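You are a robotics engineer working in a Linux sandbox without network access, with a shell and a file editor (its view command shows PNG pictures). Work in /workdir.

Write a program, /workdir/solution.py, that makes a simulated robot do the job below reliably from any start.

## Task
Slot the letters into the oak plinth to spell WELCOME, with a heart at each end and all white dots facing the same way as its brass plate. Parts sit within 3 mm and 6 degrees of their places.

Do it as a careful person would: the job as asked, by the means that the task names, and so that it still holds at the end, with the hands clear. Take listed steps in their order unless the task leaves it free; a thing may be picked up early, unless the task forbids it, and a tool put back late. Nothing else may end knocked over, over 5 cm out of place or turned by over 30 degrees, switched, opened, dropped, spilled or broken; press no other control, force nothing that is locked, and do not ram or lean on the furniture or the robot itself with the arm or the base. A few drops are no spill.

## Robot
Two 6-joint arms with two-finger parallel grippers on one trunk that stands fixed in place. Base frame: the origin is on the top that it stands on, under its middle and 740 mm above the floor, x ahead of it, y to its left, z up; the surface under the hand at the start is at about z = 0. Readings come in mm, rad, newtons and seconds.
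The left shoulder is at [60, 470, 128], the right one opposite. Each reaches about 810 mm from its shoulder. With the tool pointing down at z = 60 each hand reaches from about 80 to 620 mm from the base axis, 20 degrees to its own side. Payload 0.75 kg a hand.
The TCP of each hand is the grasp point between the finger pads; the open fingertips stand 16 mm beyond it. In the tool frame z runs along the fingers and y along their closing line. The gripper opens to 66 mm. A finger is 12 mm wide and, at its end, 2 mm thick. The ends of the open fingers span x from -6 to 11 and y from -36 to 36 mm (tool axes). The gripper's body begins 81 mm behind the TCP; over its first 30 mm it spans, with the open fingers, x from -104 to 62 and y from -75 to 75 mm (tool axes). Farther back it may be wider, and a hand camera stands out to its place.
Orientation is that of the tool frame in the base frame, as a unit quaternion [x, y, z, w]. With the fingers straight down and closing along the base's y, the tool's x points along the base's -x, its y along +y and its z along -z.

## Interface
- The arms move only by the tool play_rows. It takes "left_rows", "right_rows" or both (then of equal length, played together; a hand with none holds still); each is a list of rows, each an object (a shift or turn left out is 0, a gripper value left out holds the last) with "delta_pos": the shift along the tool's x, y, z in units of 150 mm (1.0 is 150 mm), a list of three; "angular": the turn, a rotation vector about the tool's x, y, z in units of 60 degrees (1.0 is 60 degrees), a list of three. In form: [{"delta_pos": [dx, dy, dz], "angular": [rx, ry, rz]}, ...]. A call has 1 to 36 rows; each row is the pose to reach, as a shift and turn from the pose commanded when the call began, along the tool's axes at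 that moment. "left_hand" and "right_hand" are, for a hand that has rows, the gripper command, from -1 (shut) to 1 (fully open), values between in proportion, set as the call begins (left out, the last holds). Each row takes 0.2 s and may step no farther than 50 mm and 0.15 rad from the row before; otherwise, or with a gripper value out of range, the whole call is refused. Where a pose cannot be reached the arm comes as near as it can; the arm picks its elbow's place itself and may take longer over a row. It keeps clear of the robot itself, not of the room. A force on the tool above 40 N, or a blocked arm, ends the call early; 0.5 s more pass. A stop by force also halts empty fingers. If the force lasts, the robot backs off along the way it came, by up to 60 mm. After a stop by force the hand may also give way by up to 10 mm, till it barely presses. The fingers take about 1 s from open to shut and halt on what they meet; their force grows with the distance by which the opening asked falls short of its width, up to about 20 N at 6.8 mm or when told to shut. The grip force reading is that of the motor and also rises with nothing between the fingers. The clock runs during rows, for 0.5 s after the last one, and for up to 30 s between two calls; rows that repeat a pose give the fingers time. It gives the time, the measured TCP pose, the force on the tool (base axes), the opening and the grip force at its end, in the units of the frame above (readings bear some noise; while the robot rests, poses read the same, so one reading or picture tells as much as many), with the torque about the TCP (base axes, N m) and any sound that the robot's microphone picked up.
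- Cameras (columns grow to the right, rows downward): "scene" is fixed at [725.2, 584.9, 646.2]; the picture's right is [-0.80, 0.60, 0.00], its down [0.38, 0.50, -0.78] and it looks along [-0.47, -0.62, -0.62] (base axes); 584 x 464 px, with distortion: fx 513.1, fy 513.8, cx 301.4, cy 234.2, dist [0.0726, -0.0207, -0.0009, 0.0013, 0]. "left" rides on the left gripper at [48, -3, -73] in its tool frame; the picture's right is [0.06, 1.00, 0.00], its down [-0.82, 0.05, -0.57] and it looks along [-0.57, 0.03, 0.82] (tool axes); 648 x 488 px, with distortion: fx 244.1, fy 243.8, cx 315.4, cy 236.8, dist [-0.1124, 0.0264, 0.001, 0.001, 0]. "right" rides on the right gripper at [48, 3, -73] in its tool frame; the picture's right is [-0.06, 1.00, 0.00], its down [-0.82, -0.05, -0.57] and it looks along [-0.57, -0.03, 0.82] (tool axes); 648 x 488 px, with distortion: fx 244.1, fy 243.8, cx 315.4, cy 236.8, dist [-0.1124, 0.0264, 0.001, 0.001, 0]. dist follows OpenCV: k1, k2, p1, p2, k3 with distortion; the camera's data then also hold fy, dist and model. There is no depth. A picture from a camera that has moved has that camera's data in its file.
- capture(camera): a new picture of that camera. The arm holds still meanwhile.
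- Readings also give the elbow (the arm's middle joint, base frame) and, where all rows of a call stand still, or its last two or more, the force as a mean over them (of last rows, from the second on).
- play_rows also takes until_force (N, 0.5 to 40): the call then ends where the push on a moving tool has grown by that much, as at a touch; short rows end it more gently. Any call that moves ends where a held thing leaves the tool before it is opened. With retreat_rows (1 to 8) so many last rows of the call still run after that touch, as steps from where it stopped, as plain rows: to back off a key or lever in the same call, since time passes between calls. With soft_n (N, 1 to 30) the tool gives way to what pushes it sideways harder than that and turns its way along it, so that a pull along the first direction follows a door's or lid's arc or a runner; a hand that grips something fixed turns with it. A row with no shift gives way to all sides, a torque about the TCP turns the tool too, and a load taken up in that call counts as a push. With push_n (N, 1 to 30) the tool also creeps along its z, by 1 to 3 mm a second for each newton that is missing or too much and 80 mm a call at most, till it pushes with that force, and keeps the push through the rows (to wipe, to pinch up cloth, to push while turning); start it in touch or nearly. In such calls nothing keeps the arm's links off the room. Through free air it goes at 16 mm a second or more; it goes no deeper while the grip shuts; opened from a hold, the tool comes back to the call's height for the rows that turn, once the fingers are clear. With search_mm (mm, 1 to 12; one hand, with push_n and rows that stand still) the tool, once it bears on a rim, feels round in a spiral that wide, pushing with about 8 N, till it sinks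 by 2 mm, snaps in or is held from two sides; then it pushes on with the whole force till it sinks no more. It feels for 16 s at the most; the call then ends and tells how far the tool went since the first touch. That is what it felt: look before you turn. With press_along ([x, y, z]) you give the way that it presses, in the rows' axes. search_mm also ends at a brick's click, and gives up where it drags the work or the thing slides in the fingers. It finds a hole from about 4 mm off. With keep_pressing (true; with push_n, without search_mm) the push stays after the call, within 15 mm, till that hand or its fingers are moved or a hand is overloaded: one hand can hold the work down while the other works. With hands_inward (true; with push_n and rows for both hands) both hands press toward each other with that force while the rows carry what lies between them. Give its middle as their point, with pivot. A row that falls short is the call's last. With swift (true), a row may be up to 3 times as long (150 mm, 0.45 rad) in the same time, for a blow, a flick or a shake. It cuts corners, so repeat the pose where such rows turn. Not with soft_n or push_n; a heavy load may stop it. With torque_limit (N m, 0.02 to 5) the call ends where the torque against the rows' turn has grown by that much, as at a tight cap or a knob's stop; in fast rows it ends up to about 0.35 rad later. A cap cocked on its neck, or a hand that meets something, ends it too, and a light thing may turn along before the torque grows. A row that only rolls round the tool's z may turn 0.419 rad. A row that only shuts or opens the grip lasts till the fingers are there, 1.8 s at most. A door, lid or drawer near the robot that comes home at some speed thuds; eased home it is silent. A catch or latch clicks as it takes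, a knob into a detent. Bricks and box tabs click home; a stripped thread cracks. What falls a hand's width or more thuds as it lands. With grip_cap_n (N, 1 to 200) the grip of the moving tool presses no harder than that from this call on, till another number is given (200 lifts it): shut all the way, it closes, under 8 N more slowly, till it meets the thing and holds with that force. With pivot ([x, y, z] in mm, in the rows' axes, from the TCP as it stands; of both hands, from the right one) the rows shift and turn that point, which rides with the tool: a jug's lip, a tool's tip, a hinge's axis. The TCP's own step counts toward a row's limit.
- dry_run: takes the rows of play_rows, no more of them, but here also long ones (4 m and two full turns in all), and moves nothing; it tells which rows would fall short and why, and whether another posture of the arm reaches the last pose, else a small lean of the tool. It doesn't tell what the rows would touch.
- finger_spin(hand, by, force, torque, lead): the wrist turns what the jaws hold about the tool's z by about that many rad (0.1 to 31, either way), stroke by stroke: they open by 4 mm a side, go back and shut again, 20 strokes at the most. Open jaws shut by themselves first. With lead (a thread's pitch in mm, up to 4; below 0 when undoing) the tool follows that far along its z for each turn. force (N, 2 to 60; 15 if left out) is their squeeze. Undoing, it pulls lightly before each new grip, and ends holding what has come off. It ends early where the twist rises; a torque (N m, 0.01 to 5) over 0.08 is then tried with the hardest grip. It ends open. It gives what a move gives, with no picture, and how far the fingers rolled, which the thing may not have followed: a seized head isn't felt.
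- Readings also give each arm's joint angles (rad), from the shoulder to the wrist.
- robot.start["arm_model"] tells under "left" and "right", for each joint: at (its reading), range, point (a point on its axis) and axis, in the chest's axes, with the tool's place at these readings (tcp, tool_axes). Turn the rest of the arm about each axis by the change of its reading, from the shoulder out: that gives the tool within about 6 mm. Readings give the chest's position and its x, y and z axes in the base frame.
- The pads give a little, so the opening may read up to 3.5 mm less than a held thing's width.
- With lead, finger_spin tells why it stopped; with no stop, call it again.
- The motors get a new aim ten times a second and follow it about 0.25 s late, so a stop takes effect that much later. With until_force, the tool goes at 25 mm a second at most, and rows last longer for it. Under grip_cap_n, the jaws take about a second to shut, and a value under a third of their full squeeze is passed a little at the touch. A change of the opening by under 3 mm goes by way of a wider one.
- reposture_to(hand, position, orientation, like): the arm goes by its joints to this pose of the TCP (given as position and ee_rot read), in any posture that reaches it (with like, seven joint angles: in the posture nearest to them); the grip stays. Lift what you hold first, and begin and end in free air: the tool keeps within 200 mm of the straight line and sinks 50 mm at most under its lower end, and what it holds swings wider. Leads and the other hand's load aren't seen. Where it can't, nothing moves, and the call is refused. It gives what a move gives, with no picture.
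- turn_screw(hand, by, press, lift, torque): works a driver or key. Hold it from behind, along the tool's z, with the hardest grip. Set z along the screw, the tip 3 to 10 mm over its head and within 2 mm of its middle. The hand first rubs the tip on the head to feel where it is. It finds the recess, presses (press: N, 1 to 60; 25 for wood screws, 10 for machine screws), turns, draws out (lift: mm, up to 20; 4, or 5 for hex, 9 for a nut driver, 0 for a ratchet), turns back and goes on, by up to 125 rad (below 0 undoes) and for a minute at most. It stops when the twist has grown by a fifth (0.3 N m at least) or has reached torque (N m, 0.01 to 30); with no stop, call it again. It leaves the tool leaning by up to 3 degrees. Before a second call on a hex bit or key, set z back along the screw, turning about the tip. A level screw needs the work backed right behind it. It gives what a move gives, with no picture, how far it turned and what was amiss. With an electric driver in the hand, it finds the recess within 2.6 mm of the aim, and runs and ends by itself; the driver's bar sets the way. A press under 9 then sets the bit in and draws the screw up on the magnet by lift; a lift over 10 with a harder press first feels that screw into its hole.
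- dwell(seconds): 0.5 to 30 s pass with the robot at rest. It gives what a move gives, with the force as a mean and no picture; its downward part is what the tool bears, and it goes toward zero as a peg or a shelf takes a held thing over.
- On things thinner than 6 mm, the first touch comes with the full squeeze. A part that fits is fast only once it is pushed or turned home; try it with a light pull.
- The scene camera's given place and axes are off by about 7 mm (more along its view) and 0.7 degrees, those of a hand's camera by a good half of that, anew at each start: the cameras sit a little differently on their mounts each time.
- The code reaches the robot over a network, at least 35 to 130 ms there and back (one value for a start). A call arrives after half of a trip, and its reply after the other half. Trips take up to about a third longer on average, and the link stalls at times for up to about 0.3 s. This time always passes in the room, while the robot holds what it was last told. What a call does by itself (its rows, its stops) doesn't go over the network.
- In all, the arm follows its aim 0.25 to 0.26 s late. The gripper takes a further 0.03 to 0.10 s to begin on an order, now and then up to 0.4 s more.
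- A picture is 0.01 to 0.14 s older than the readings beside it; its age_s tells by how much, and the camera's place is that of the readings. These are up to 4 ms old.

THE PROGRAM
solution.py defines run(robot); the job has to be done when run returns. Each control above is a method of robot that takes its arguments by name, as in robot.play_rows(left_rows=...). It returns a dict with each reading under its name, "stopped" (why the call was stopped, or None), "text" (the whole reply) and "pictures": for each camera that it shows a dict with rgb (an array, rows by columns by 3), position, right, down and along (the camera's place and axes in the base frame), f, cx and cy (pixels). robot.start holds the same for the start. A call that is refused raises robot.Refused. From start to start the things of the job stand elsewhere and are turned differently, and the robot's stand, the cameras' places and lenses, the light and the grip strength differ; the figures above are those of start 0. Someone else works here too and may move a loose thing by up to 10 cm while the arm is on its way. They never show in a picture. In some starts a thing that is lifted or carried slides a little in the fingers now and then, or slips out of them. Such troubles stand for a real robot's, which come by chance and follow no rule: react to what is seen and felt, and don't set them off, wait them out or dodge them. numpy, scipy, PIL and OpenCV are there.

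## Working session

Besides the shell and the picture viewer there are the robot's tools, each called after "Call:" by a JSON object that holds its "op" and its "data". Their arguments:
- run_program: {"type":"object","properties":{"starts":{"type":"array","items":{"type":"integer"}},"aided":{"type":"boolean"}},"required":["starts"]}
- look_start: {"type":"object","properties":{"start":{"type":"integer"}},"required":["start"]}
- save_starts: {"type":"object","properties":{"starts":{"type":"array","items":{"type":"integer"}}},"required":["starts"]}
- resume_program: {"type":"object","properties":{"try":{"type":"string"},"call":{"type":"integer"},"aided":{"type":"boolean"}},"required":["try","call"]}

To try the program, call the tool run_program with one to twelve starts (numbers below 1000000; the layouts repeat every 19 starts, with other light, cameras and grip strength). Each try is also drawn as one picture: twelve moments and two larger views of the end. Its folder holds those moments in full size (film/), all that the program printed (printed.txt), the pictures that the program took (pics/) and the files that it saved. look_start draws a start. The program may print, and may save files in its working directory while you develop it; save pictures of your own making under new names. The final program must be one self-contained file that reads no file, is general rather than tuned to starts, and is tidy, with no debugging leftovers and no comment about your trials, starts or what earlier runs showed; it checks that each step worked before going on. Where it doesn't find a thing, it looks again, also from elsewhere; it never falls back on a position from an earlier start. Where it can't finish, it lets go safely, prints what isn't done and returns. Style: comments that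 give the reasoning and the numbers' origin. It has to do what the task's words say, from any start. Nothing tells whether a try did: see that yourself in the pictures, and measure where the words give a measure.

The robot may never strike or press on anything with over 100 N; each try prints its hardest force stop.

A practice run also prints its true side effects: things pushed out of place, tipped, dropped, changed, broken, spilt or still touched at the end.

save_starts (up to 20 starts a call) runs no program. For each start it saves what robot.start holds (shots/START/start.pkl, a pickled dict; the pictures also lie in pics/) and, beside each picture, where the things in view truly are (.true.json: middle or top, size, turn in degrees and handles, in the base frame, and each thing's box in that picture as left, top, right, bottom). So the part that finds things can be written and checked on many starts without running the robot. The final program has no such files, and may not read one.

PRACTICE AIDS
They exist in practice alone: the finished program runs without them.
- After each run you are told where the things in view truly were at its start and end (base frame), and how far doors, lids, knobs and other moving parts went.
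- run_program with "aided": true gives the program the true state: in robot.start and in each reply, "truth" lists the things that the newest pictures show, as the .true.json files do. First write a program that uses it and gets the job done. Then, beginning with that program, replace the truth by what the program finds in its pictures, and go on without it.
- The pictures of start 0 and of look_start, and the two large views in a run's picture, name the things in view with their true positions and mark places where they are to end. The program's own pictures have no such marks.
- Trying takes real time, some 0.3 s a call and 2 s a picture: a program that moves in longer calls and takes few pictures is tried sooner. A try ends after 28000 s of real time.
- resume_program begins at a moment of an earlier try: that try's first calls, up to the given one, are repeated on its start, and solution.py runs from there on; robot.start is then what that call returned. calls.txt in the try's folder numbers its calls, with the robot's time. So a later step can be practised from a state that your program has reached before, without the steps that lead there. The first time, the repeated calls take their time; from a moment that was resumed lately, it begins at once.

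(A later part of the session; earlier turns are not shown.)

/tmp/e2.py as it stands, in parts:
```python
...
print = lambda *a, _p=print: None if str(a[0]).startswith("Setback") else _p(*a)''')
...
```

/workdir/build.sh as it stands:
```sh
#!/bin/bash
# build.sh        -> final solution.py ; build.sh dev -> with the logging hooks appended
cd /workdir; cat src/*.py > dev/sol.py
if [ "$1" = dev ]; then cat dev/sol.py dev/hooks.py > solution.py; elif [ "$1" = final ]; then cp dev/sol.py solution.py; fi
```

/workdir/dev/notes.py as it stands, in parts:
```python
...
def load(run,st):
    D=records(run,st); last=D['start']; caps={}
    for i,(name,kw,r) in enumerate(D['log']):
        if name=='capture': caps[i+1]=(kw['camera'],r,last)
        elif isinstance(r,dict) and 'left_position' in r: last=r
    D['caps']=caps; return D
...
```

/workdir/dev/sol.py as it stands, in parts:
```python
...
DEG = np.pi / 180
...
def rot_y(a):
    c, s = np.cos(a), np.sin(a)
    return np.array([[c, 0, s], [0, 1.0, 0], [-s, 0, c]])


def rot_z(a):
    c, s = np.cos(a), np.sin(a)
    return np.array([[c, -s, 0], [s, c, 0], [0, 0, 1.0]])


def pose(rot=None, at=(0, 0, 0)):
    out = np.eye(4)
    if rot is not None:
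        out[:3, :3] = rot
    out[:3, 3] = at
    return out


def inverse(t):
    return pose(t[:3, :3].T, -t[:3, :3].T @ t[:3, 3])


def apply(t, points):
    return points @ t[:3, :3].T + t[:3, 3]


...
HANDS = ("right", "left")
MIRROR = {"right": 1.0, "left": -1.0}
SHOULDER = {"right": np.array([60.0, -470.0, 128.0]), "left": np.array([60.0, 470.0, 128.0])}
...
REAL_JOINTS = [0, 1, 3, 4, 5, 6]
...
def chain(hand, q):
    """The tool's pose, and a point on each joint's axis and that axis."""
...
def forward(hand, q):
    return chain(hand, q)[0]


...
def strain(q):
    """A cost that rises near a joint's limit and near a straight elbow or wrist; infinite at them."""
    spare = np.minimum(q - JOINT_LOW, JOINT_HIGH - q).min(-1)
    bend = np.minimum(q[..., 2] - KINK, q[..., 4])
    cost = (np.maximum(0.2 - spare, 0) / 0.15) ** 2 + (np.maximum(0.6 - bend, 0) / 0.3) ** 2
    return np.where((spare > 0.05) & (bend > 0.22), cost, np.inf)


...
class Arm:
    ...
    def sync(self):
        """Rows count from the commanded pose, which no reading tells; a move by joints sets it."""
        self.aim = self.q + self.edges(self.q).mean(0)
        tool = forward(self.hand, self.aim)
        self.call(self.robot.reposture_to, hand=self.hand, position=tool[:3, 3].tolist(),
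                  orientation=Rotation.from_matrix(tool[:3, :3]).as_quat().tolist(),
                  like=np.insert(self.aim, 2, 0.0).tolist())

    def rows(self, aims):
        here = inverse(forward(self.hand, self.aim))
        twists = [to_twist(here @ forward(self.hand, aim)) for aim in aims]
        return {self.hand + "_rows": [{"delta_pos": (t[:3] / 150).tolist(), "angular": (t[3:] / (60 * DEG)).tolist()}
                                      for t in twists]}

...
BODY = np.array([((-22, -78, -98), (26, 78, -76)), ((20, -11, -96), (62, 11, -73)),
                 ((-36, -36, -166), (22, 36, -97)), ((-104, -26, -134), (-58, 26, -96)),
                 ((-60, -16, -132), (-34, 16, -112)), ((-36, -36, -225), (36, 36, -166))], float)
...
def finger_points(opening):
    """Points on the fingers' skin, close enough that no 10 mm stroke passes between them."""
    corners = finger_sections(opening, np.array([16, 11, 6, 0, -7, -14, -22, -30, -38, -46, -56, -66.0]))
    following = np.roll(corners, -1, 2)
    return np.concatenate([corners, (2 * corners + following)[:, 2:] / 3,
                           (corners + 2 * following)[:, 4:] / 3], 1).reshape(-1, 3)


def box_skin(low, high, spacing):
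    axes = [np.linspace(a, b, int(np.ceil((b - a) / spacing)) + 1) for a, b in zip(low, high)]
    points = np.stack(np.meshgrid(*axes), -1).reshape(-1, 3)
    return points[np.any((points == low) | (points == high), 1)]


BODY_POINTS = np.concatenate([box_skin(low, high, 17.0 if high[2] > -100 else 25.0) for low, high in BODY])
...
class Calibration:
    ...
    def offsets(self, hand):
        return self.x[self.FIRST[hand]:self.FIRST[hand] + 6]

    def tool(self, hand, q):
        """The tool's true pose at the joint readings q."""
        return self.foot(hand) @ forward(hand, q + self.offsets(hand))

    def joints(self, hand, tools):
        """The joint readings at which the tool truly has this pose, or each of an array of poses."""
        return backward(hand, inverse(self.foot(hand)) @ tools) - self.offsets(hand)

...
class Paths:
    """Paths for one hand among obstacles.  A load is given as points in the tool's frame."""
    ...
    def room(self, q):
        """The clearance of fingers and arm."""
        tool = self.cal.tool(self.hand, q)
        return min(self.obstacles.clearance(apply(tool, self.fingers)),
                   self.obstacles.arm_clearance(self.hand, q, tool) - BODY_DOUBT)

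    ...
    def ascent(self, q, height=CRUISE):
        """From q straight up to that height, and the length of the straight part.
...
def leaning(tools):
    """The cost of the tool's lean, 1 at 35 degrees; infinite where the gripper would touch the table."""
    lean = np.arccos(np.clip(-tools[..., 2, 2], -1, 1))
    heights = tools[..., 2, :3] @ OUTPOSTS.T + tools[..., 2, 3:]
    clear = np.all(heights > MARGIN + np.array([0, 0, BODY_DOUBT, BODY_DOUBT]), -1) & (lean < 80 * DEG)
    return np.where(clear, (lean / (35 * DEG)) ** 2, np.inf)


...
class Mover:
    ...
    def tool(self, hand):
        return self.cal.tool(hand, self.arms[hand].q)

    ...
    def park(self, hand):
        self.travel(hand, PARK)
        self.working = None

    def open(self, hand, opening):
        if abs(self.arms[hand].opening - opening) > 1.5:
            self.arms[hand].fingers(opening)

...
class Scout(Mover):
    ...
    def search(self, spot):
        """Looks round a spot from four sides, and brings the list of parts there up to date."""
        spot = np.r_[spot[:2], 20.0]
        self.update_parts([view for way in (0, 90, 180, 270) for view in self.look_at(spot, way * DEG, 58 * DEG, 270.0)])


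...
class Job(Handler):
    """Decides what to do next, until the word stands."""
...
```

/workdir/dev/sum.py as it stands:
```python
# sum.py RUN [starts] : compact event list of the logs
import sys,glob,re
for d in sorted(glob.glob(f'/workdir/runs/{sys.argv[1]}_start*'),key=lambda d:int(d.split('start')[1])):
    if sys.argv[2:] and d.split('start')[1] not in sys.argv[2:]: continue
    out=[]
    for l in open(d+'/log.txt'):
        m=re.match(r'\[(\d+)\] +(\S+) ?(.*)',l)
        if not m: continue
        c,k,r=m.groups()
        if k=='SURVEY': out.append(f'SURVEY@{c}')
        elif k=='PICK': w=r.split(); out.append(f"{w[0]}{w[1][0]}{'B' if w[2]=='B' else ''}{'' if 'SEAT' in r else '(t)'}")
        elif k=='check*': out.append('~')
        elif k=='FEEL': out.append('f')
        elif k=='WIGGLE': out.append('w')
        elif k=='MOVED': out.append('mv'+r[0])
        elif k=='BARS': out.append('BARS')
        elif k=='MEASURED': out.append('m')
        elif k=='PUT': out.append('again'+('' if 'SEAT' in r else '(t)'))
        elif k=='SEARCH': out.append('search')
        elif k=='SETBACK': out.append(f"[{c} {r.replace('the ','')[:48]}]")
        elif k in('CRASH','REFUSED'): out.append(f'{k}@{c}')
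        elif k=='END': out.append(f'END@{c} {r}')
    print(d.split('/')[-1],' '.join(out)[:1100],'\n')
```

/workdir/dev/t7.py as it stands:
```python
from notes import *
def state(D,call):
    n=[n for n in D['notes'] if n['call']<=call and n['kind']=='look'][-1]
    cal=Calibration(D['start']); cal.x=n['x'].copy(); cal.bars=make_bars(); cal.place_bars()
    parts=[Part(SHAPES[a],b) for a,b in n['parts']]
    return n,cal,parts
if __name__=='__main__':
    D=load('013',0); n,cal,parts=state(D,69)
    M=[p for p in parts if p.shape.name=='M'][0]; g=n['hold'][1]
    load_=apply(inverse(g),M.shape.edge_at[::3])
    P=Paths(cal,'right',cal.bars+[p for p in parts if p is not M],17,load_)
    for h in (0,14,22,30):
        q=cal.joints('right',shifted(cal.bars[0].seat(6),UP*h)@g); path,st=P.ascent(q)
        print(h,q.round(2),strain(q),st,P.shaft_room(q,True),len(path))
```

```bash
cd /workdir; python dev/sum.py 016; grep -v "look" runs/016_start11/log.txt | cut -c1-170 | sed -n 1,50p
```

```text
016_start2 SURVEY@46 L->3l E->2l ~ ~ C->4r W->1l w f heart->0l O->5r M->6r E->7r heart->8r ~ END@267 real 682 

016_start5 SURVEY@46 E->7l ~ w M->6r ~ heart->8l w O->5r ~ C->4r heart->0r L->3lB(t) L->3r w W->1l(t) W->1r w E->2r(t) E->2r w END@321 real 821 

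016_start6 SURVEY@51 E->7lB(t) E->7l [85 E has slid in fingers] m again(t) E->7l M->6r heart->8l O->5r ~ C->4r [206 stopped in row 7 (right hand): held thing left t] [209 C has slipped out] search C->4rB(t) C->4rB(t) [247 stopped in row 5 (right hand): held thing left t] [249 C has slipped out] search W->1l(t) [265 C is no longer where it was] search C->4rB(t) C->4r w ~ L->3r E->2r ~ W->1l(t) W->1r heart->0r ~ w f [428 heart has slid in fingers] m again ~ END@455 real 1228 

016_start10 SURVEY@46 M->6r E->7l w heart->8r(t) [119 heart doesn't look as expected] search heart->8l(t) ~ heart->8l ~ O->5r ~ C->4r ~ L->3lB(t) ~ L->3r ~ E->2r W->1l(t) W->1r ~ heart->0r END@358 real 892 

016_start11 SURVEY@46 M->6r [55 arm fell short] M->6r [60 arm fell short] M->6r [70 arm fell short] M->6r [77 arm fell short] M->6r [83 arm fell short] M->6r [93 arm fell short] M->6r [98 arm fell short] M->6r [108 arm fell short] M->6r [114 arm fell short] M->6r [122 arm fell short] M->6r [128 arm fell short] M->6r [138 arm fell short] M->6r [148 arm fell short] M->6r [158 arm fell short] M->6r [167 arm fell short] CRASH@167 END@167 real 375 

016_start14 SURVEY@52 O->5r C->4r ~ M->6r(t) M->6l L->3l w ~ E->7l E->2r heart->8l W->1l(t) W->1r heart->0rB(t) heart->0rB(t) heart->0r END@350 real 867 

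[46] SURVEY ['[489.6 -88.9   0. ] yaw 80 up [  0   0 100]', '[ 333.2 -291.     0. ] yaw 90 up [  0   0 100]', '[350.6 158.4   0. ] yaw 90 up [  0   0 100]']
[46]     W [214.  116.2   0.2] yaw -68 up [  0   0 100] 0.5
[46]     O [262.4 -97.2  -0.3] yaw 67 up [  0   0 100] 0.6
[46]     E [162.7 140.4   0.1] yaw 68 up [ -1   0 100] inf
[46]     M [ 213.5 -448.3    0.4] yaw -74 up [  0   1 100] 0.4
[46]     E [ 544.1 -397.5    0.5] yaw 4 up [  0   0 100] inf
[46]     L [350.4 158.7   6.2] yaw 90 up [  0   0 100] inf
[46]     T [ 333.4 -211.1    6.3] yaw 90 up [  0   0 100] 0.8
[46]     C [ 284.1 -247.5    9.2] yaw 98 up [   0 -100    1] inf
[46]     heart [268.8  19.9  -0.3] yaw 157 up [  0   1 100] 1.9
[46]     heart [ 268.3 -292.6   23.9] yaw -152 up [-100    0    2] 1.2
[49] DOTS M 0.37 1.25
[49] PICK M->6 right A pad [-15.   0.  59.] x [0.7 0.  0.7] lean 45>45 cost 4.6 SEAT
[53]   locate M [-0.2 -0.2  0.1  0.1  0.  -0.5] share 0.97 TRUTH d [-2.   4.9 -0. ] dyaw -0.8 tilt 0 (est 0.5)
[55] SETBACK the arm fell short
[57] PICK M->6 right A pad [-15.   0.  61.] x [0.7 0.  0.7] lean 45>45 cost 4.9 SEAT
[59]   locate M [-0.2 -0.2  0.1 -0.1  0.2  0.1] share 0.97 TRUTH d [-2.1  4.9  0.1] dyaw -0.7 tilt 0 (est 0.4)
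[60] SETBACK the arm fell short
[62] PICK M->6 right A pad [-15.   0.  59.] x [-0.7  0.  -0.7] lean 45>45 cost 6.2 SEAT
[67]   locate M [ 0.1 -0.  -0.  -0.1 -0.2  0. ] share 0.95 TRUTH d [-2.1  5.   0.1] dyaw -0.7 tilt 0 (est 0.4)
[69]     glide miss [-0.2 -1.8 20.7] ang 0.5 z 88.4 F [-0.1  0.3  3.2]
[70] SETBACK the arm fell short
[72] PICK M->6 right A pad [-15.   0.  61.] x [-0.7  0.  -0.7] lean 45>45 cost 5.4 SEAT
[74]   locate M [ 0.3 -0.3 -0.1 -0.2 -0.3 -0.1] share 0.96 TRUTH d [-2.2  4.8  0. ] dyaw -0.8 tilt 0 (est 0.5)
[76]     glide miss [-0.9 -2.8 20.7] ang 0.8 z 90.2 F [-0.9 -0.1  3.4]
[77] SETBACK the arm fell short
[79] PICK M->6 right A pad [-15.   0.  59.] x [-0.7  0.  -0.7] lean 46>45 cost 4.6 SEAT
[81]   locate M [ 0.1  0.2 -0.1  0.1 -0.  -0. ] share 0.95 TRUTH d [-2.   4.7 -0. ] dyaw -0.8 tilt 0 (est 0.6)
[83] SETBACK the arm fell short
[85] PICK M->6 right A pad [-15.   0.  61.] x [0.7 0.  0.7] lean 46>45 cost 4.7 SEAT
[90]   locate M [-0.1 -0.   0.2  0.1  0.2  0.1] share 0.97 TRUTH d [-2.1  4.7  0.2] dyaw -0.7 tilt 0 (est 0.4)
[92]     glide miss [-0.2 -2.1 21.8] ang 0.7 z 87.9 F [0.3 0.  3.5]
[93] SETBACK the arm fell short
[95] PICK M->6 right A pad [-15.   0.  61.] x [0.7 0.  0.7] lean 45>45 cost 4.8 SEAT
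[97]   locate M [ 0.2  0.2 -0.   0.2 -0.1  0. ] share 0.97 TRUTH d [-2.   4.6  0.1] dyaw -0.7 tilt 0 (est 0.6)
[98] SETBACK the arm fell short
[100] PICK M->6 right A pad [-15.   0.  61.] x [-0.7  0.  -0.7] lean 45>45 cost 5.2 SEAT
[105]   locate M [-0.1 -0.1 -0.1 -0.2 -0.1  0. ] share 0.96 TRUTH d [-2.   4.7  0. ] dyaw -0.7 tilt 0 (est 0.6)
[107]     glide miss [ 0.3 -2.1 18.6] ang 1.0 z 88.1 F [-0.7  1.2  3.1]
[108] SETBACK the arm fell short
[110] PICK M->6 right A pad [-15.   0.  59.] x [-0.7  0.  -0.7] lean 46>45 cost 6.4 SEAT
[112]   locate M [ 0.1 -0.1 -0.  -0.1 -0.  -0.1] share 0.95 TRUTH d [-2.   4.7 -0. ] dyaw -0.7 tilt 0 (est 0.6)
[114] SETBACK the arm fell short
[116] PICK M->6 right A pad [-15.   0.  59.] x [0.7 0.  0.7] lean 46>45 cost 4.9 SEAT
[121]   locate M [-0.2 -0.   0.1  0.1  0.3  0. ] share 0.97 TRUTH d [-2.1  4.6  0.1] dyaw -0.7 tilt 0 (est 0.4)
[122] SETBACK the arm fell short
[124] PICK M->6 right A pad [-15.   0.  59.] x [0.7 0.  0.7] lean 45>45 cost 5.4 SEAT
[126]   locate M [-0.   0.2  0.1  0.   0.1  0.2] share 0.97 TRUTH d [-2.   4.6  0.2] dyaw -0.6 tilt 0 (est 0.3)
[128] SETBACK the arm fell short
[130] PICK M->6 right A pad [-15.   0.  61.] x [-0.7  0.  -0.7] lean 45>45 cost 5.6 SEAT
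```

```bash
cd /workdir/dev; python - <<'E'
from t7 import *
D=load('016',11)
for c in (55,60,68,69,70,76):
    n,kw,r=D['log'][c-1]
    t=r['text']; print(c,n,len(kw.get('right_rows',[])),[l[:330] for l in t.split('\n') if not l.startswith(('left','right','chest','clock'))][:3], np.round(r['right_joint angles'],2), r['right_position'])
E
```

```text
55 play_rows 9 [] [ 1.03 -0.25  0.    2.57 -0.52  1.41 -0.56] [199.6, -427.2, 81.2]
60 play_rows 9 [] [ 1.03 -0.26  0.    2.57 -0.51  1.42 -0.58] [198.0, -426.8, 84.2]
68 play_rows 10 [] [ 1.02 -0.26  0.    2.57 -0.52  1.41  2.56] [200.8, -427.9, 83.1]
69 play_rows 9 [] [ 1.02 -0.26  0.    2.58 -0.52  1.42  2.56] [200.8, -430.0, 83.1]
70 play_rows 9 [] [ 1.02 -0.26  0.    2.58 -0.53  1.43  2.56] [200.2, -431.6, 85.4]
76 play_rows 9 [] [ 1.02 -0.26  0.    2.57 -0.52  1.43  2.56] [200.1, -431.2, 85.0]
```

```bash
cd /workdir/dev; python - <<'E'
from t7 import *
D=load('016',11)
n,kw,r=D['log'][54]; print(r['text'][:900]); print(r.keys())
nn,cal,parts=state(D,55)
q=np.array(r['right_joint angles'])[REAL_JOINTS]
M=[p for p in parts if p.shape.name=='M'][0]
print(cal.offsets('right')/DEG)
for name,T in (('true',cal.tool('right',q)),('read',forward('right',q))):
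    print(name,T.round(2))
    for lo,hi in BODY:
        P=apply(T,box_skin(lo,hi,8.)); d=np.hypot(P[:,0]-60,P[:,1]+470); print(lo,hi,'min radial %.0f at z %.0f'%(d.min(),P[d.argmin(),2]))
print(chain('right',q)[1].round())
P=Paths(cal,'right',[],[34]); print(P.room(q))
E
python - <<'E'
import pickle
s=pickle.load(open('/workdir/shots/11/start.pkl','rb')); print(s['arm_model']['right'])
E
```

```text
clock: 126.8
left_position: [372.6, 470.3, 331.0]
left_ee_rot: [0.0, 0.997, 0.001, 0.072]
left_wrist_force: [-1.9, -0.8, -0.7]
left_moment: [0.07, -0.06, 0.04]
left_opening: 65.9
left_finger_force: 0.0
left_joint angles: [0.002, -0.199, 0.0, 1.447, -0.003, 1.749, 0.0]
left_elbow: [58.9, 470.2, 433.9]
right_position: [199.6, -427.2, 81.2]
right_ee_rot: [0.741, -0.563, 0.29, 0.223]
right_wrist_force: [-0.9, -0.9, 3.1]
right_moment: [-0.15, 0.04, -0.08]
right_opening: 34.0
right_finger_force: 0.0
right_joint angles: [1.033, -0.246, 0.0, 2.573, -0.52, 1.412, -0.565]
right_elbow: [52.0, -483.1, 433.9]
right hand out of reach, approached as far as the arm can: row 9 (row 9: the arm would meet the robot's body; short by 4.0 mm and 0.0 rad)
right joints allow a turn about the tool's z of: [0.524, -2.269]
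chest position: [-0.1, -0.0, 127.8]
chest axes: [[1.0, 0.0, 0.0], [0.0, 1.0, 0.0], [0.0, 0.0
dict_keys(['stopped', 'text', 'clock', 'left_position', 'left_ee_rot', 'left_wrist_force', 'left_moment', 'left_opening', 'left_finger_force', 'left_joint angles', 'left_elbow', 'right_position', 'right_ee_rot', 'right_wrist_force', 'right_moment', 'right_opening', 'right_finger_force', 'right_joint angles', 'right_elbow', 'right hand out of reach, approached as far as the arm can', "right joints allow a turn about the tool's z of", 'chest position', 'chest axes', 'truth', 'pictures'])
[ 0.33  0.03  0.43 -1.48  1.8   0.8 ]
true [[   0.18   -0.96    0.2   206.54]
 [  -0.67   -0.27   -0.69 -427.69]
 [   0.72   -0.01   -0.7    86.66]
 [   0.      0.      0.      1.  ]]
[-22. -78. -98.] [ 26.  78. -76.] min radial 83 at z 158
[ 20. -11. -96.] [ 62.  11. -73.] min radial 141 at z 182
[ -36.  -36. -166.] [ 22.  36. -97.] min radial 129 at z 170
[-104.  -26. -134.] [-58.  26. -96.] min radial 168 at z 112
[ -60.  -16. -132.] [ -34.   16. -112.] min radial 172 at z 140
[ -36.  -36. -225.] [  36.   36. -166.] min radial 150 at z 228
read [[   0.2    -0.96    0.18  199.74]
 [  -0.7    -0.27   -0.66 -427.08]
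 [   0.68    0.     -0.73   81.4 ]
 [   0.      0.      0.      1.  ]]
[-22. -78. -98.] [ 26.  78. -76.] min radial 78 at z 155
[ 20. -11. -96.] [ 62.  11. -73.] min radial 136 at z 177
[ -36.  -36. -166.] [ 22.  36. -97.] min radial 123 at z 168
[-104.  -26. -134.] [-58.  26. -96.] min radial 164 at z 112
[ -60.  -16. -132.] [ -34.   16. -112.] min radial 168 at z 140
[ -36.  -36. -225.] [  36.   36. -166.] min radial 143 at z 228
[[  60. -470.  128.]
 [  60. -470.  128.]
 [  52. -483.  433.]
 [ 164. -296.  228.]
 [ 164. -296.  228.]
 [ 164. -296.  228.]]
7.286211967646636
{'at': [0.91665, 0.38275, 0.0, 0.95906, 0.00122, 1.80991, 0.91351], 'range': [[-3.05433, 3.05433], [-1.81514, 1.22173], [0.0, 0.0], [0.03491, 3.10669], [-3.05433, 3.05433], [-1.8326, 2.19911], [-3.05433, 3.05433]], 'point': [[60.0, -470.0, -48.0], [60.0, -470.0, 0.0], [60.0, -470.0, 0.0], [161.8, -337.2, 256.1], [280.3, -182.7, 301.5], [339.5, -105.4, 324.2], [338.8, -106.1, 219.4]], 'axis': [[0.0, 0.0, 1.0], [-0.7936, 0.6084, 0.0], [0.0, 0.0, 0.0], [-0.7936, 0.6084, 0.0], [0.5926, 0.7729, 0.227], [-0.7938, 0.6082, 0.0012], [-0.0071, -0.0074, -0.9999]], 'slides': [False, False, False, False, False, False, False], 'tcp': [338.2, -106.8, 124.4], 'tool_axes': [[-1.0, -0.0026, 0.0064], [-0.0026, 1.0, -0.0073], [-0.0063, -0.0074, -1.0]]}
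```

```bash
cd /workdir; cat > dev/probe.py <<'E'

import pickle
def run(robot):
    job = Job(robot); rng = np.random.default_rng(1); out = []
    for a in job.arms.values(): a.sync()
    for h in HANDS: job.park(h)
    while len(out) < 700:
        hand = HANDS[len(out) % 4 == 0]; arm = job.arms[hand]
        at = np.array([rng.uniform(0, 330), rng.uniform(-640, 130) * MIRROR[hand], rng.uniform(12, 95)])
        az, lean, roll = rng.uniform(0, 2 * np.pi), rng.uniform(0, 75) * DEG, rng.uniform(0, 2 * np.pi)
        tool = pose(rot_z(az) @ rot_y(np.pi - lean) @ rot_z(roll), at)
        q = job.cal.joints(hand, tool)
        if not strain(q) < np.inf or not leaning(tool) < np.inf: continue
        P = Paths(job.cal, hand, [], [34.0]); room = P.room(q)
        if not -12 < room < 32 or (room > 20 and rng.random() < .5): continue
        if apply(tool, np.r_[P.fingers, BODY_POINTS])[:, 2].min() < room + 5: continue
        up = P.ascent(q)[0]
        if min(P.room(u) for u in up[1:] or up) < room - 1: continue
        path = list(np.linspace(arm.aim, up[-1], 9)[1:]) + up[::-1][1::3] + [q]
        try: r = robot.dry_run(**arm.rows(path))
        except robot.Refused as e: r = dict(text="REFUSED " + str(e))
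        out.append((hand, q, room, len(path), r["text"], list(r)))
    pickle.dump(out, open("probe.pkl", "wb"))
    print(out[0][4][-500:], out[0][5])
E
./build.sh; cat dev/sol.py dev/probe.py > solution.py
```

```text
(no output)
```

Call:
{"op": "run_program", "data": {"starts": [11], "aided": true}}

```text
start 11: the program ran to its end; ended at 101 s after 704 calls; force stops 0; side effects: none; picture: runs/017_start11/film.png
truly, at the start (base frame, mm): oak plinth middle [491.0, -92.0, 15.0], turned 80.0 degrees; dotted heart middle [240.0, -306.0, 24.0], turned -163.0 degrees; dotted double-you letter middle [214.0, 112.0, 40.0], turned -68.0 degrees; dotted ee letter middle [547.0, -401.0, 40.0], turned 4.0 degrees; dotted ell letter middle [351.0, 155.0, 46.0], turned 90.0 degrees; dotted cee letter middle [246.0, -257.0, 9.0], turned 99.0 degrees; dotted oh letter middle [263.0, -101.0, 40.0], turned 67.0 degrees; dotted em letter middle [215.0, -453.0, 40.0], turned -74.0 degrees; dotted ee letter middle [163.0, 136.0, 40.0], turned 69.0 degrees; dotted heart middle [270.0, 16.0, 31.0], turned 157.0 degrees; letter holder middle [351.0, 155.0, 10.0], turned 90.0 degrees; dotted tee letter middle [335.0, -215.0, 46.0], turned 90.0 degrees; letter holder middle [335.0, -295.0, 10.0], turned 90.0 degrees
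truly, at the end (base frame, mm): oak plinth middle [491.0, -92.0, 15.0], turned 80.0 degrees; dotted heart middle [240.0, -306.0, 24.0], turned -163.0 degrees; dotted double-you letter middle [214.0, 112.0, 40.0], turned -68.0 degrees; dotted ee letter middle [547.0, -401.0, 40.0], turned 4.0 degrees; dotted ell letter middle [351.0, 155.0, 46.0], turned 90.0 degrees; dotted cee letter middle [246.0, -257.0, 9.0], turned 99.0 degrees; dotted oh letter middle [263.0, -101.0, 40.0], turned 67.0 degrees; dotted em letter middle [215.0, -453.0, 40.0], turned -74.0 degrees; dotted ee letter middle [163.0, 136.0, 40.0], turned 69.0 degrees; dotted heart middle [270.0, 16.0, 31.0], turned 157.0 degrees; letter holder middle [335.0, -295.0, 10.0], turned 90.0 degrees; dotted tee letter middle [335.0, -215.0, 46.0], turned 90.0 degrees
every row is in reach ['stopped', 'text', 'every row is in reach', 'truth', 'pictures']
```

```bash
cd /workdir/dev; cat > pr.py <<'E'
from sol import *
import pickle,re
O=pickle.load(open('/workdir/runs/017_start11/probe.pkl','rb'))
print(Counter(re.sub(r'[\d.]+','#',o[4])[:70] for o in O).most_common(8))
bad=[o for o in O if 'every row' not in o[4]]
print(bad[0][4][:600], bad[0][5])
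for lo in range(-12,32,4):
    a=[o for o in O if lo<=o[2]<lo+4]; print(lo,len(a),sum('every row' not in o[4] for o in a),end=' | ')
print()
def feats(hand,q):
    T=forward(hand,q); P=apply(T,np.r_[BODY_POINTS,finger_points(34.)]); sh=SHOULDER[hand]
    d=np.hypot(*(P-sh)[:,:2].T); k=d.argmin(); t=np.hypot(*P[:,:2].T); j=t.argmin(); J=chain(hand,q)[1]
    return f"col {d[k]:.0f} z{P[k,2]:.0f} tool{apply(inverse(T),P[k]).round()} trunk {t[j]:.0f} z{P[j,2]:.0f} tool{apply(inverse(T),P[j]).round()} wrist r{np.hypot(*(J[3]-sh)[:2]):.0f} z{J[3][2]:.0f}"
for o in sorted(bad,key=lambda o:-o[2])[:30]:
    m=re.findall(r"row (\d+): ([^;]*); short by ([\d.]+)",o[4])
    print(o[0][0],'room %.0f'%o[2],o[3],m[-1:] and (m[-1][0],m[-1][1][-18:],m[-1][2]),feats(o[0],o[1]),o[1].round(1))
E
python pr.py
```

```text
[('every row is in reach', 392), ('right hand would fall short: row #, # (row #: the arm would meet the r', 57), ('right hand would fall short: row #, #, #, #, #, # (row #: joint # at i', 42), ('right hand would fall short: row #, #, # (row #: the arm would meet th', 41), ('right hand would fall short: row # (row #: the arm would meet the robo', 21), ('left hand would fall short: row #, # (row #: the arm would meet the ro', 20), ('right hand would fall short: row #, #, #, #, #, #, # (row #: joint # a', 19), ('right hand would fall short: row #, #, #, #, #, #, #, # (row #: joint ', 15)]
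right hand would fall short: row 7, 8, 9, 10, 11, 12 (row 7: joint 6 at its end (1 is at the shoulder); short by 20.0 mm and 1.449 rad; another posture of the arm reaches the last pose) ['stopped', 'text', 'right hand would fall short', 'truth', 'pictures']
-12 100 55 | -8 76 39 | -4 94 43 | 0 79 31 | 4 88 37 | 8 68 33 | 12 56 19 | 16 58 27 | 20 24 7 | 24 33 9 | 28 24 8 | 
l room 32 12 ('8', 's at the shoulder)', '16.0') col 248 z149 tool[-22. -78. -98.] trunk 84 z132 tool[-22.  78. -98.] wrist r327 z244 [ 1.6  0.1  2.1 -0.4  1.  -1.6]
r room 32 11 ('11', "t the robot's body", '8.0') col 108 z176 tool[-22. -78. -76.] trunk 235 z170 tool[ -6.  78. -98.] wrist r231 z257 [ 2.3 -0.2  2.4 -0.3  1.5  2.5]
r room 31 11 ('8', 's at the shoulder)', '3.0') col 107 z147 tool[-104.  -26. -109.] trunk 429 z203 tool[ -36.  -36. -225.] wrist r224 z212 [ 0.3 -0.1  2.5 -0.9  1.3 -2.5]
r room 30 12 ('10', "t the robot's body", '4.0') col 110 z47 tool[-2. 20. 16.] trunk 312 z105 tool[ 26. -78. -76.] wrist r298 z151 [0.6 0.3 2.3 0.2 1.7 2.8]
l room 30 12 ('11', "t the robot's body", '9.0') col 110 z56 tool[  8. -20.  16.] trunk 379 z142 tool[-22. -78. -76.] wrist r241 z229 [ 0.4 -0.1  2.4  0.   1.4 -0.7]
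r room 29 12 ('11', "t the robot's body", '30.0') col 101 z117 tool[ 29. -48. -46.] trunk 289 z157 tool[ 26.  78. -98.] wrist r211 z238 [ 0.8 -0.3  2.5  0.2  1.3  0.4]
r room 29 12 ('7', 's at the shoulder)', '17.0') col 240 z201 tool[-104.   26. -134.] trunk 81 z155 tool[ 26. -78. -98.] wrist r327 z251 [ 1.6  0.1  2.1  0.2  1.  -2.5]
r room 28 12 ('11', "t the robot's body", '6.0') col 104 z148 tool[ 26. -78. -76.] trunk 449 z245 tool[  36.  -36. -225.] wrist r233 z221 [ 0.3 -0.1  2.5 -0.4  1.3  1.8]
r room 28 12 ('8', 's at the shoulder)', '24.0') col 427 z123 tool[-22.  78. -76.] trunk 80 z185 tool[ -36.   36. -225.] wrist r533 z184 [ 1.5  0.8  1.2 -0.9  1.6 -1.5]
r room 28 12 ('7', 's at the shoulder)', '12.0') col 243 z93 tool[-2. 19. 16.] trunk 80 z152 tool[ -36.  -36. -225.] wrist r424 z167 [ 1.4  0.5  1.8 -0.3  2.  -2. ]
r room 27 12 ('12', "t the robot's body", '23.0') col 99 z80 tool[ 8. 20. 16.] trunk 152 z150 tool[ -36.   36. -225.] wrist r288 z177 [ 1.5  0.2  2.3 -0.2  1.7  0.1]
r room 26 11 ('11', "t the robot's body", '10.0') col 102 z183 tool[ 62.  11. -73.] trunk 402 z188 tool[ 26.  78. -98.] wrist r214 z268 [ 0.3 -0.3  2.5 -0.1  1.5 -0.1]
r room 26 12 ('7', 's at the shoulder)', '17.0') col 189 z172 tool[ -36.   36. -225.] trunk 74 z67 tool[  8. -20.  16.] wrist r243 z191 [ 1.8 -0.   2.5 -2.   0.4 -0.5]
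r room 26 11 ('8', 's at the shoulder)', '6.0') col 102 z221 tool[-104.   26. -109.] trunk 273 z177 tool[-22. -78. -76.] wrist r209 z243 [ 0.7 -0.3  2.5  0.5  1.3 -2.9]
r room 25 12 ('7', 's at the shoulder)', '18.0') col 265 z139 tool[-104.   26. -134.] trunk 77 z146 tool[ 10. -78. -98.] wrist r333 z242 [ 1.7  0.1  2.1 -0.8  1.  -1.7]
r room 25 12 ('11', "t the robot's body", '15.0') col 100 z107 tool[-21.  44. -30.] trunk 372 z169 tool[-104.  -26.  -96.] wrist r228 z228 [ 0.3 -0.2  2.5  0.   1.4 -2.3]
r room 24 12 ('12', "t the robot's body", '6.0') col 100 z147 tool[ 26. -78. -76.] trunk 332 z54 tool[ 8. 20. 16.] wrist r225 z212 [ 0.4 -0.1  2.5  0.5  1.3  0.7]
l room 24 12 ('7', 's at the shoulder)', '17.0') col 367 z172 tool[-104.  -26. -134.] trunk 76 z137 tool[-104.   26.  -96.] wrist r448 z250 [ 1.4  0.4  1.6 -0.   1.  -2.4]
l room 23 12 ('7', 's at the shoulder)', '19.0') col 451 z183 tool[-104.  -26. -134.] trunk 75 z146 tool[-104.   26.  -96.] wrist r545 z248 [ 1.4  0.8  1.   0.   1.4 -2.5]
r room 22 12 ('6', 's at the shoulder)', '11.0') col 236 z174 tool[-104.  -26.  -96.] trunk 74 z228 tool[  36.   36. -225.] wrist r352 z205 [ 1.6  0.2  2.1 -0.9  1.4 -3. ]
r room 22 12 ('6', 's at the shoulder)', '13.0') col 351 z150 tool[ -36.  -36. -225.] trunk 74 z143 tool[  36.  -36. -186.] wrist r404 z172 [ 1.5  0.4  1.9 -1.7  0.4 -2.4]
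r room 21 11 ('6', 's at the shoulder)', '15.0') col 192 z81 tool[-2. 20. 16.] trunk 73 z213 tool[  36.  -36. -225.] wrist r350 z228 [ 1.6  0.2  2.   0.1  1.7 -2.6]
r room 21 12 ('12', "t the robot's body", '13.0') col 93 z67 tool[-2. 20. 16.] trunk 426 z158 tool[-104.   26.  -96.] wrist r255 z210 [ 0.  -0.   2.4  0.   1.5 -1.6]
l room 21 13 ('7', 's at the shoulder)', '17.0') col 268 z248 tool[ -36.  -36. -225.] trunk 73 z125 tool[-22.  78. -76.] wrist r322 z238 [ 1.5  0.1  2.1 -0.3  0.7 -2. ]
r room 20 12 ('8', 's at the shoulder)', '15.0') col 301 z161 tool[-22.  78. -98.] trunk 72 z142 tool[-22. -78. -76.] wrist r377 z264 [ 1.4  0.2  1.9  0.   1.  -2.1]
r room 19 12 ('11', "t the robot's body", '14.0') col 95 z153 tool[ -6.  78. -76.] trunk 490 z146 tool[-104.   26.  -96.] wrist r202 z254 [-0.3 -0.3  2.5 -0.1  1.2 -1.4]
r room 19 11 ('7', 's at the shoulder)', '24.0') col 279 z170 tool[-22.  78. -76.] trunk 71 z110 tool[ 26. -78. -76.] wrist r413 z216 [ 2.1  0.4  1.8 -0.6  1.7 -1.4]
l room 19 12 ('11', "t the robot's body", '18.0') col 95 z147 tool[ 26. -78. -76.] trunk 450 z154 tool[-22. -78. -98.] wrist r199 z249 [ 0.  -0.3  2.6 -0.1  1.2 -0.7]
l room 18 13 ('12', "t the robot's body", '30.0') col 94 z119 tool[ 10. -78. -76.] trunk 258 z98 tool[-104.   26. -134.] wrist r199 z210 [ 1.2 -0.2  2.6 -0.5  1.1 -0.9]
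r room 18 12 ('11', "t the robot's body", '6.0') col 94 z153 tool[-22.  78. -76.] trunk 385 z130 tool[-104.   26. -134.] wrist r229 z210 [ 0.4 -0.1  2.5 -0.4  1.4 -1.3]
```

```bash
cd /workdir/dev; cat > pr2.py <<'E'
from sol import *
import pickle,re
O=pickle.load(open('/workdir/runs/017_start11/probe.pkl','rb'))
print(Counter((re.search(r'\(row \d+: ([^;]*)',o[4]) or [0,'ok'])[1] for o in O))
J=[o for o in O if 'joint' in o[4]]
for o in J[:200:16]: print(o[0][0],o[3],o[1].round(2),o[4][27:170])
B=[o for o in O if 'joint' not in o[4]]
y=np.array(['every' not in o[4] for o in B])
T=np.array([forward(o[0],o[1]) for o in B]); sh=np.array([SHOULDER[o[0]] for o in B]); m=np.array([MIRROR[o[0]] for o in B])
near=np.hypot(*(T[:,:2,3]-sh[:,:2]).T)<300; print('near base',near.sum(),y[near].sum(),'elsewhere',(~near).sum(),y[~near].sum())
pickle.dump((B,y,T,sh,near),open('/tmp/pr.pkl','wb'))
E
python pr2.py
```

```text
Counter({'ok': 392, "the arm would meet the robot's body": 178, 'joint 6 at its end (1 is at the shoulder)': 124, 'the arm is stretched': 3, 'joint 4 at its end (1 is at the shoulder)': 2, "the arm can't take that pose from this posture": 1})
r 12 [ 1.81  0.27  1.8  -0.11  1.43 -2.05] : row 7, 8, 9, 10, 11, 12 (row 7: joint 6 at its end (1 is at the shoulder); short by 20.0 mm and 1.449 rad; another posture of the arm reaches
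r 13 [ 1.55  0.45  1.83 -0.63  1.35 -2.28] : row 7, 8, 9, 10, 11, 12, 13 (row 7: joint 6 at its end (1 is at the shoulder); short by 13.0 mm and 1.065 rad; another posture of the arm rea
r 12 [ 2.04 -0.53  2.6  -0.07  1.23 -1.91] : row 7, 8, 9, 10, 11, 12 (row 7: joint 6 at its end (1 is at the shoulder); short by 16.0 mm and 1.553 rad; no clear posture reaches the last 
r 12 [-1.01 -0.44  2.61  0.2   1.42  2.36] : row 8, 9, 10, 11, 12 (row 8: joint 6 at its end (1 is at the shoulder); short by 7.0 mm and 0.995 rad; no clear posture reaches the last pose
r 11 [ 1.56  0.26  1.93 -0.33  1.72 -1.96] : row 7, 8, 9, 10, 11 (row 7: joint 6 at its end (1 is at the shoulder); short by 14.0 mm and 1.588 rad; another posture of the arm reaches the
r 12 [ 2.72 -0.44  2.65 -0.07  1.45 -2.85] : row 5, 6, 7, 8, 9, 10, 11, 12 (row 5: joint 6 at its end (1 is at the shoulder); short by 20.0 mm and 1.484 rad; no clear posture reaches the
r 13 [ 1.88  0.46  1.73 -0.32  1.48 -2.2 ] : row 6, 7, 8, 9, 10, 11, 12, 13 (row 6: joint 6 at its end (1 is at the shoulder); short by 22.0 mm and 1.518 rad; another posture of the arm 
l 13 [ 0.92 -0.07  2.82  2.83  0.77  1.55]  row 8, 9, 10, 11, 12, 13 (row 8: joint 4 at its end (1 is at the shoulder); short by 3.0 mm and 0.192 rad; another posture of the arm reaches 
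near base 384 171 elsewhere 190 11
```

```bash
cd /workdir/dev; cat > pr3.py <<'E'
from sol import *
import pickle,re
from scipy.optimize import minimize
B,y,T,sh,near=pickle.load(open('/tmp/pr.pkl','rb'))
def seg(P,a,b):
    d=b-a; t=(((P-a)*d).sum(-1)/(d*d).sum(-1)).clip(0,1); return np.linalg.norm(P-a-t[...,None]*d,axis=-1)
i=np.flatnonzero(near); Y=y[i]
def best(d):
    o=np.argsort(d); err=np.cumsum(~Y[o])+(Y.sum()-np.cumsum(Y[o])); k=err.argmin(); return int(err[k]),round(d[o][k]),'max bad',round(d[Y].max()),'ok lost',int((d[~Y]<d[Y].max()).sum())
R=[]
for z0 in (16,0,-20,-40,-60,-80):
  for z1 in (-60,-100,-140,-200):
    for top in (60,100,128,170):
        if z1>=z0: continue
        P=T[i,None,:3,3]+T[i,None,:3,2]*np.linspace(z0,z1,12)[:,None]
        a=sh[i,None]*[1,1,0]; R.append((best(seg(P,a,a+[0,0,top]).min(1)),z0,z1,top))
for r in sorted(R)[:4]: print(r)
# with the body's points
P=np.array([apply(t,np.r_[BODY_POINTS,finger_points(66.)]) for t in T[i]])
for top in (100,128,170):
    a=sh[i,None]*[1,1,0]; print(top,best(seg(P,a,a+[0,0,top]).min(1)))
P=np.array([apply(t,np.r_[BODY_POINTS,finger_points(34.)]) for t in T[i]]); print(best(seg(P,a,a+[0,0,128]).min(1)))
print('q2',best(-np.array([B[k][1][2] for k in i])*100))
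for k in np.flatnonzero(~near&y): o=B[k]; t=T[k]; P=t[:3,3]+t[:3,2]*np.linspace(16,-200,12)[:,None]; print('room %.0f'%o[2],o[4][27:110],t[:3,3].round(),'axis to trunk %.0f'%np.hypot(*P[:,:2].T).min())
print(sorted(round(np.hypot(*(t[:3,3]+t[:3,2]*np.linspace(16,-200,12)[:,None])[:,:2].T).min()) for t in T[~near&~y])[:20])
E
python pr3.py
```

```text
((44, 169, 'max bad', 200, 'ok lost', 110), -40, -140, 60)
((44, 169, 'max bad', 210, 'ok lost', 123), -40, -100, 60)
((46, 173, 'max bad', 210, 'ok lost', 116), -60, -100, 60)
((47, 169, 'max bad', 197, 'ok lost', 106), -40, -200, 60)
100 (52, 91, 'max bad', 109, 'ok lost', 85)
128 (68, 87, 'max bad', 109, 'ok lost', 101)
170 (80, 87, 'max bad', 109, 'ok lost', 108)
(78, 86, 'max bad', 114, 'ok lost', 106)
q2 (141, -260, 'max bad', -231, 'ok lost', 162)
room -2  row 7, 8, 9, 10, 11, 12 (row 7: the arm would meet the robot's body; short by 16.0 [  3. 132.  81.] axis to trunk 126
room -11 : row 11, 12 (row 11: the arm would meet the robot's body; short by 6.0 mm and 0.0  [ 16. -45.  82.] axis to trunk 45
room 0 : row 12, 13 (row 12: the arm would meet the robot's body; short by 11.0 mm and 0.0 [ 25. -71.  33.] axis to trunk 66
room 18  row 8 (row 8: the arm is stretched; short by 91.0 mm and 5.376 rad; another postur [282. -41.  71.] axis to trunk 148
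room 5 : row 12 (row 12: the arm would meet the robot's body; short by 14.0 mm and 0.0 rad [60. 49. 58.] axis to trunk 71
room -8 : row 12, 13 (row 12: the arm would meet the robot's body; short by 16.0 mm and 0.0 [ 13. -56.  45.] axis to trunk 46
room -8  row 12, 13, 14 (row 12: the arm would meet the robot's body; short by 9.0 mm and 0 [25. 60. 37.] axis to trunk 54
room -4 : row 11, 12 (row 11: the arm would meet the robot's body; short by 4.0 mm and 0.0  [  9. -53.  82.] axis to trunk 45
room 5 : row 7, 8, 9, 10, 11, 12 (row 7: the arm is stretched; short by 51.0 mm and 2.775  [10. 74. 64.] axis to trunk 72
room -7 : row 8, 9, 10, 11, 12 (row 8: the arm is stretched; short by 80.0 mm and 4.171 rad [251.  58.  91.] axis to trunk 86
room -11  row 8, 9, 10, 11, 12, 13 (row 8: the arm would meet the robot's body; short by 71. [ 14. 102.  51.] axis to trunk 97
[59, 63, 63, 63, 63, 63, 67, 68, 69, 71, 72, 73, 73, 75, 76, 76, 77, 81, 85, 86]
```

```bash
cd /workdir/dev; python - <<'E'
from sol import *
import pickle,re
O=pickle.load(open('/workdir/runs/017_start11/probe.pkl','rb'))
print(Counter((re.sub(r'[\d.-]+','#',o[4].split('rad;')[-1])[:90], 'body' in o[4]) for o in O).most_common())
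print([o[4] for o in O if 'body' in o[4] and 'lean' in o[4]][:1])
E
```

```text
[(('every row is in reach', False), 392), ((' another posture of the arm reaches the last pose)', False), 102), ((' no clear posture reaches the last pose from here)', True), 99), ((' no clear posture reaches the last pose from here; it does with the tool turned by [#, #, ', True), 76), ((' no clear posture reaches the last pose from here)', False), 17), ((' no clear posture reaches the last pose from here; it does with the tool turned by [#, #, ', False), 11), ((' another posture of the arm reaches the last pose)', True), 3)]
[]
```

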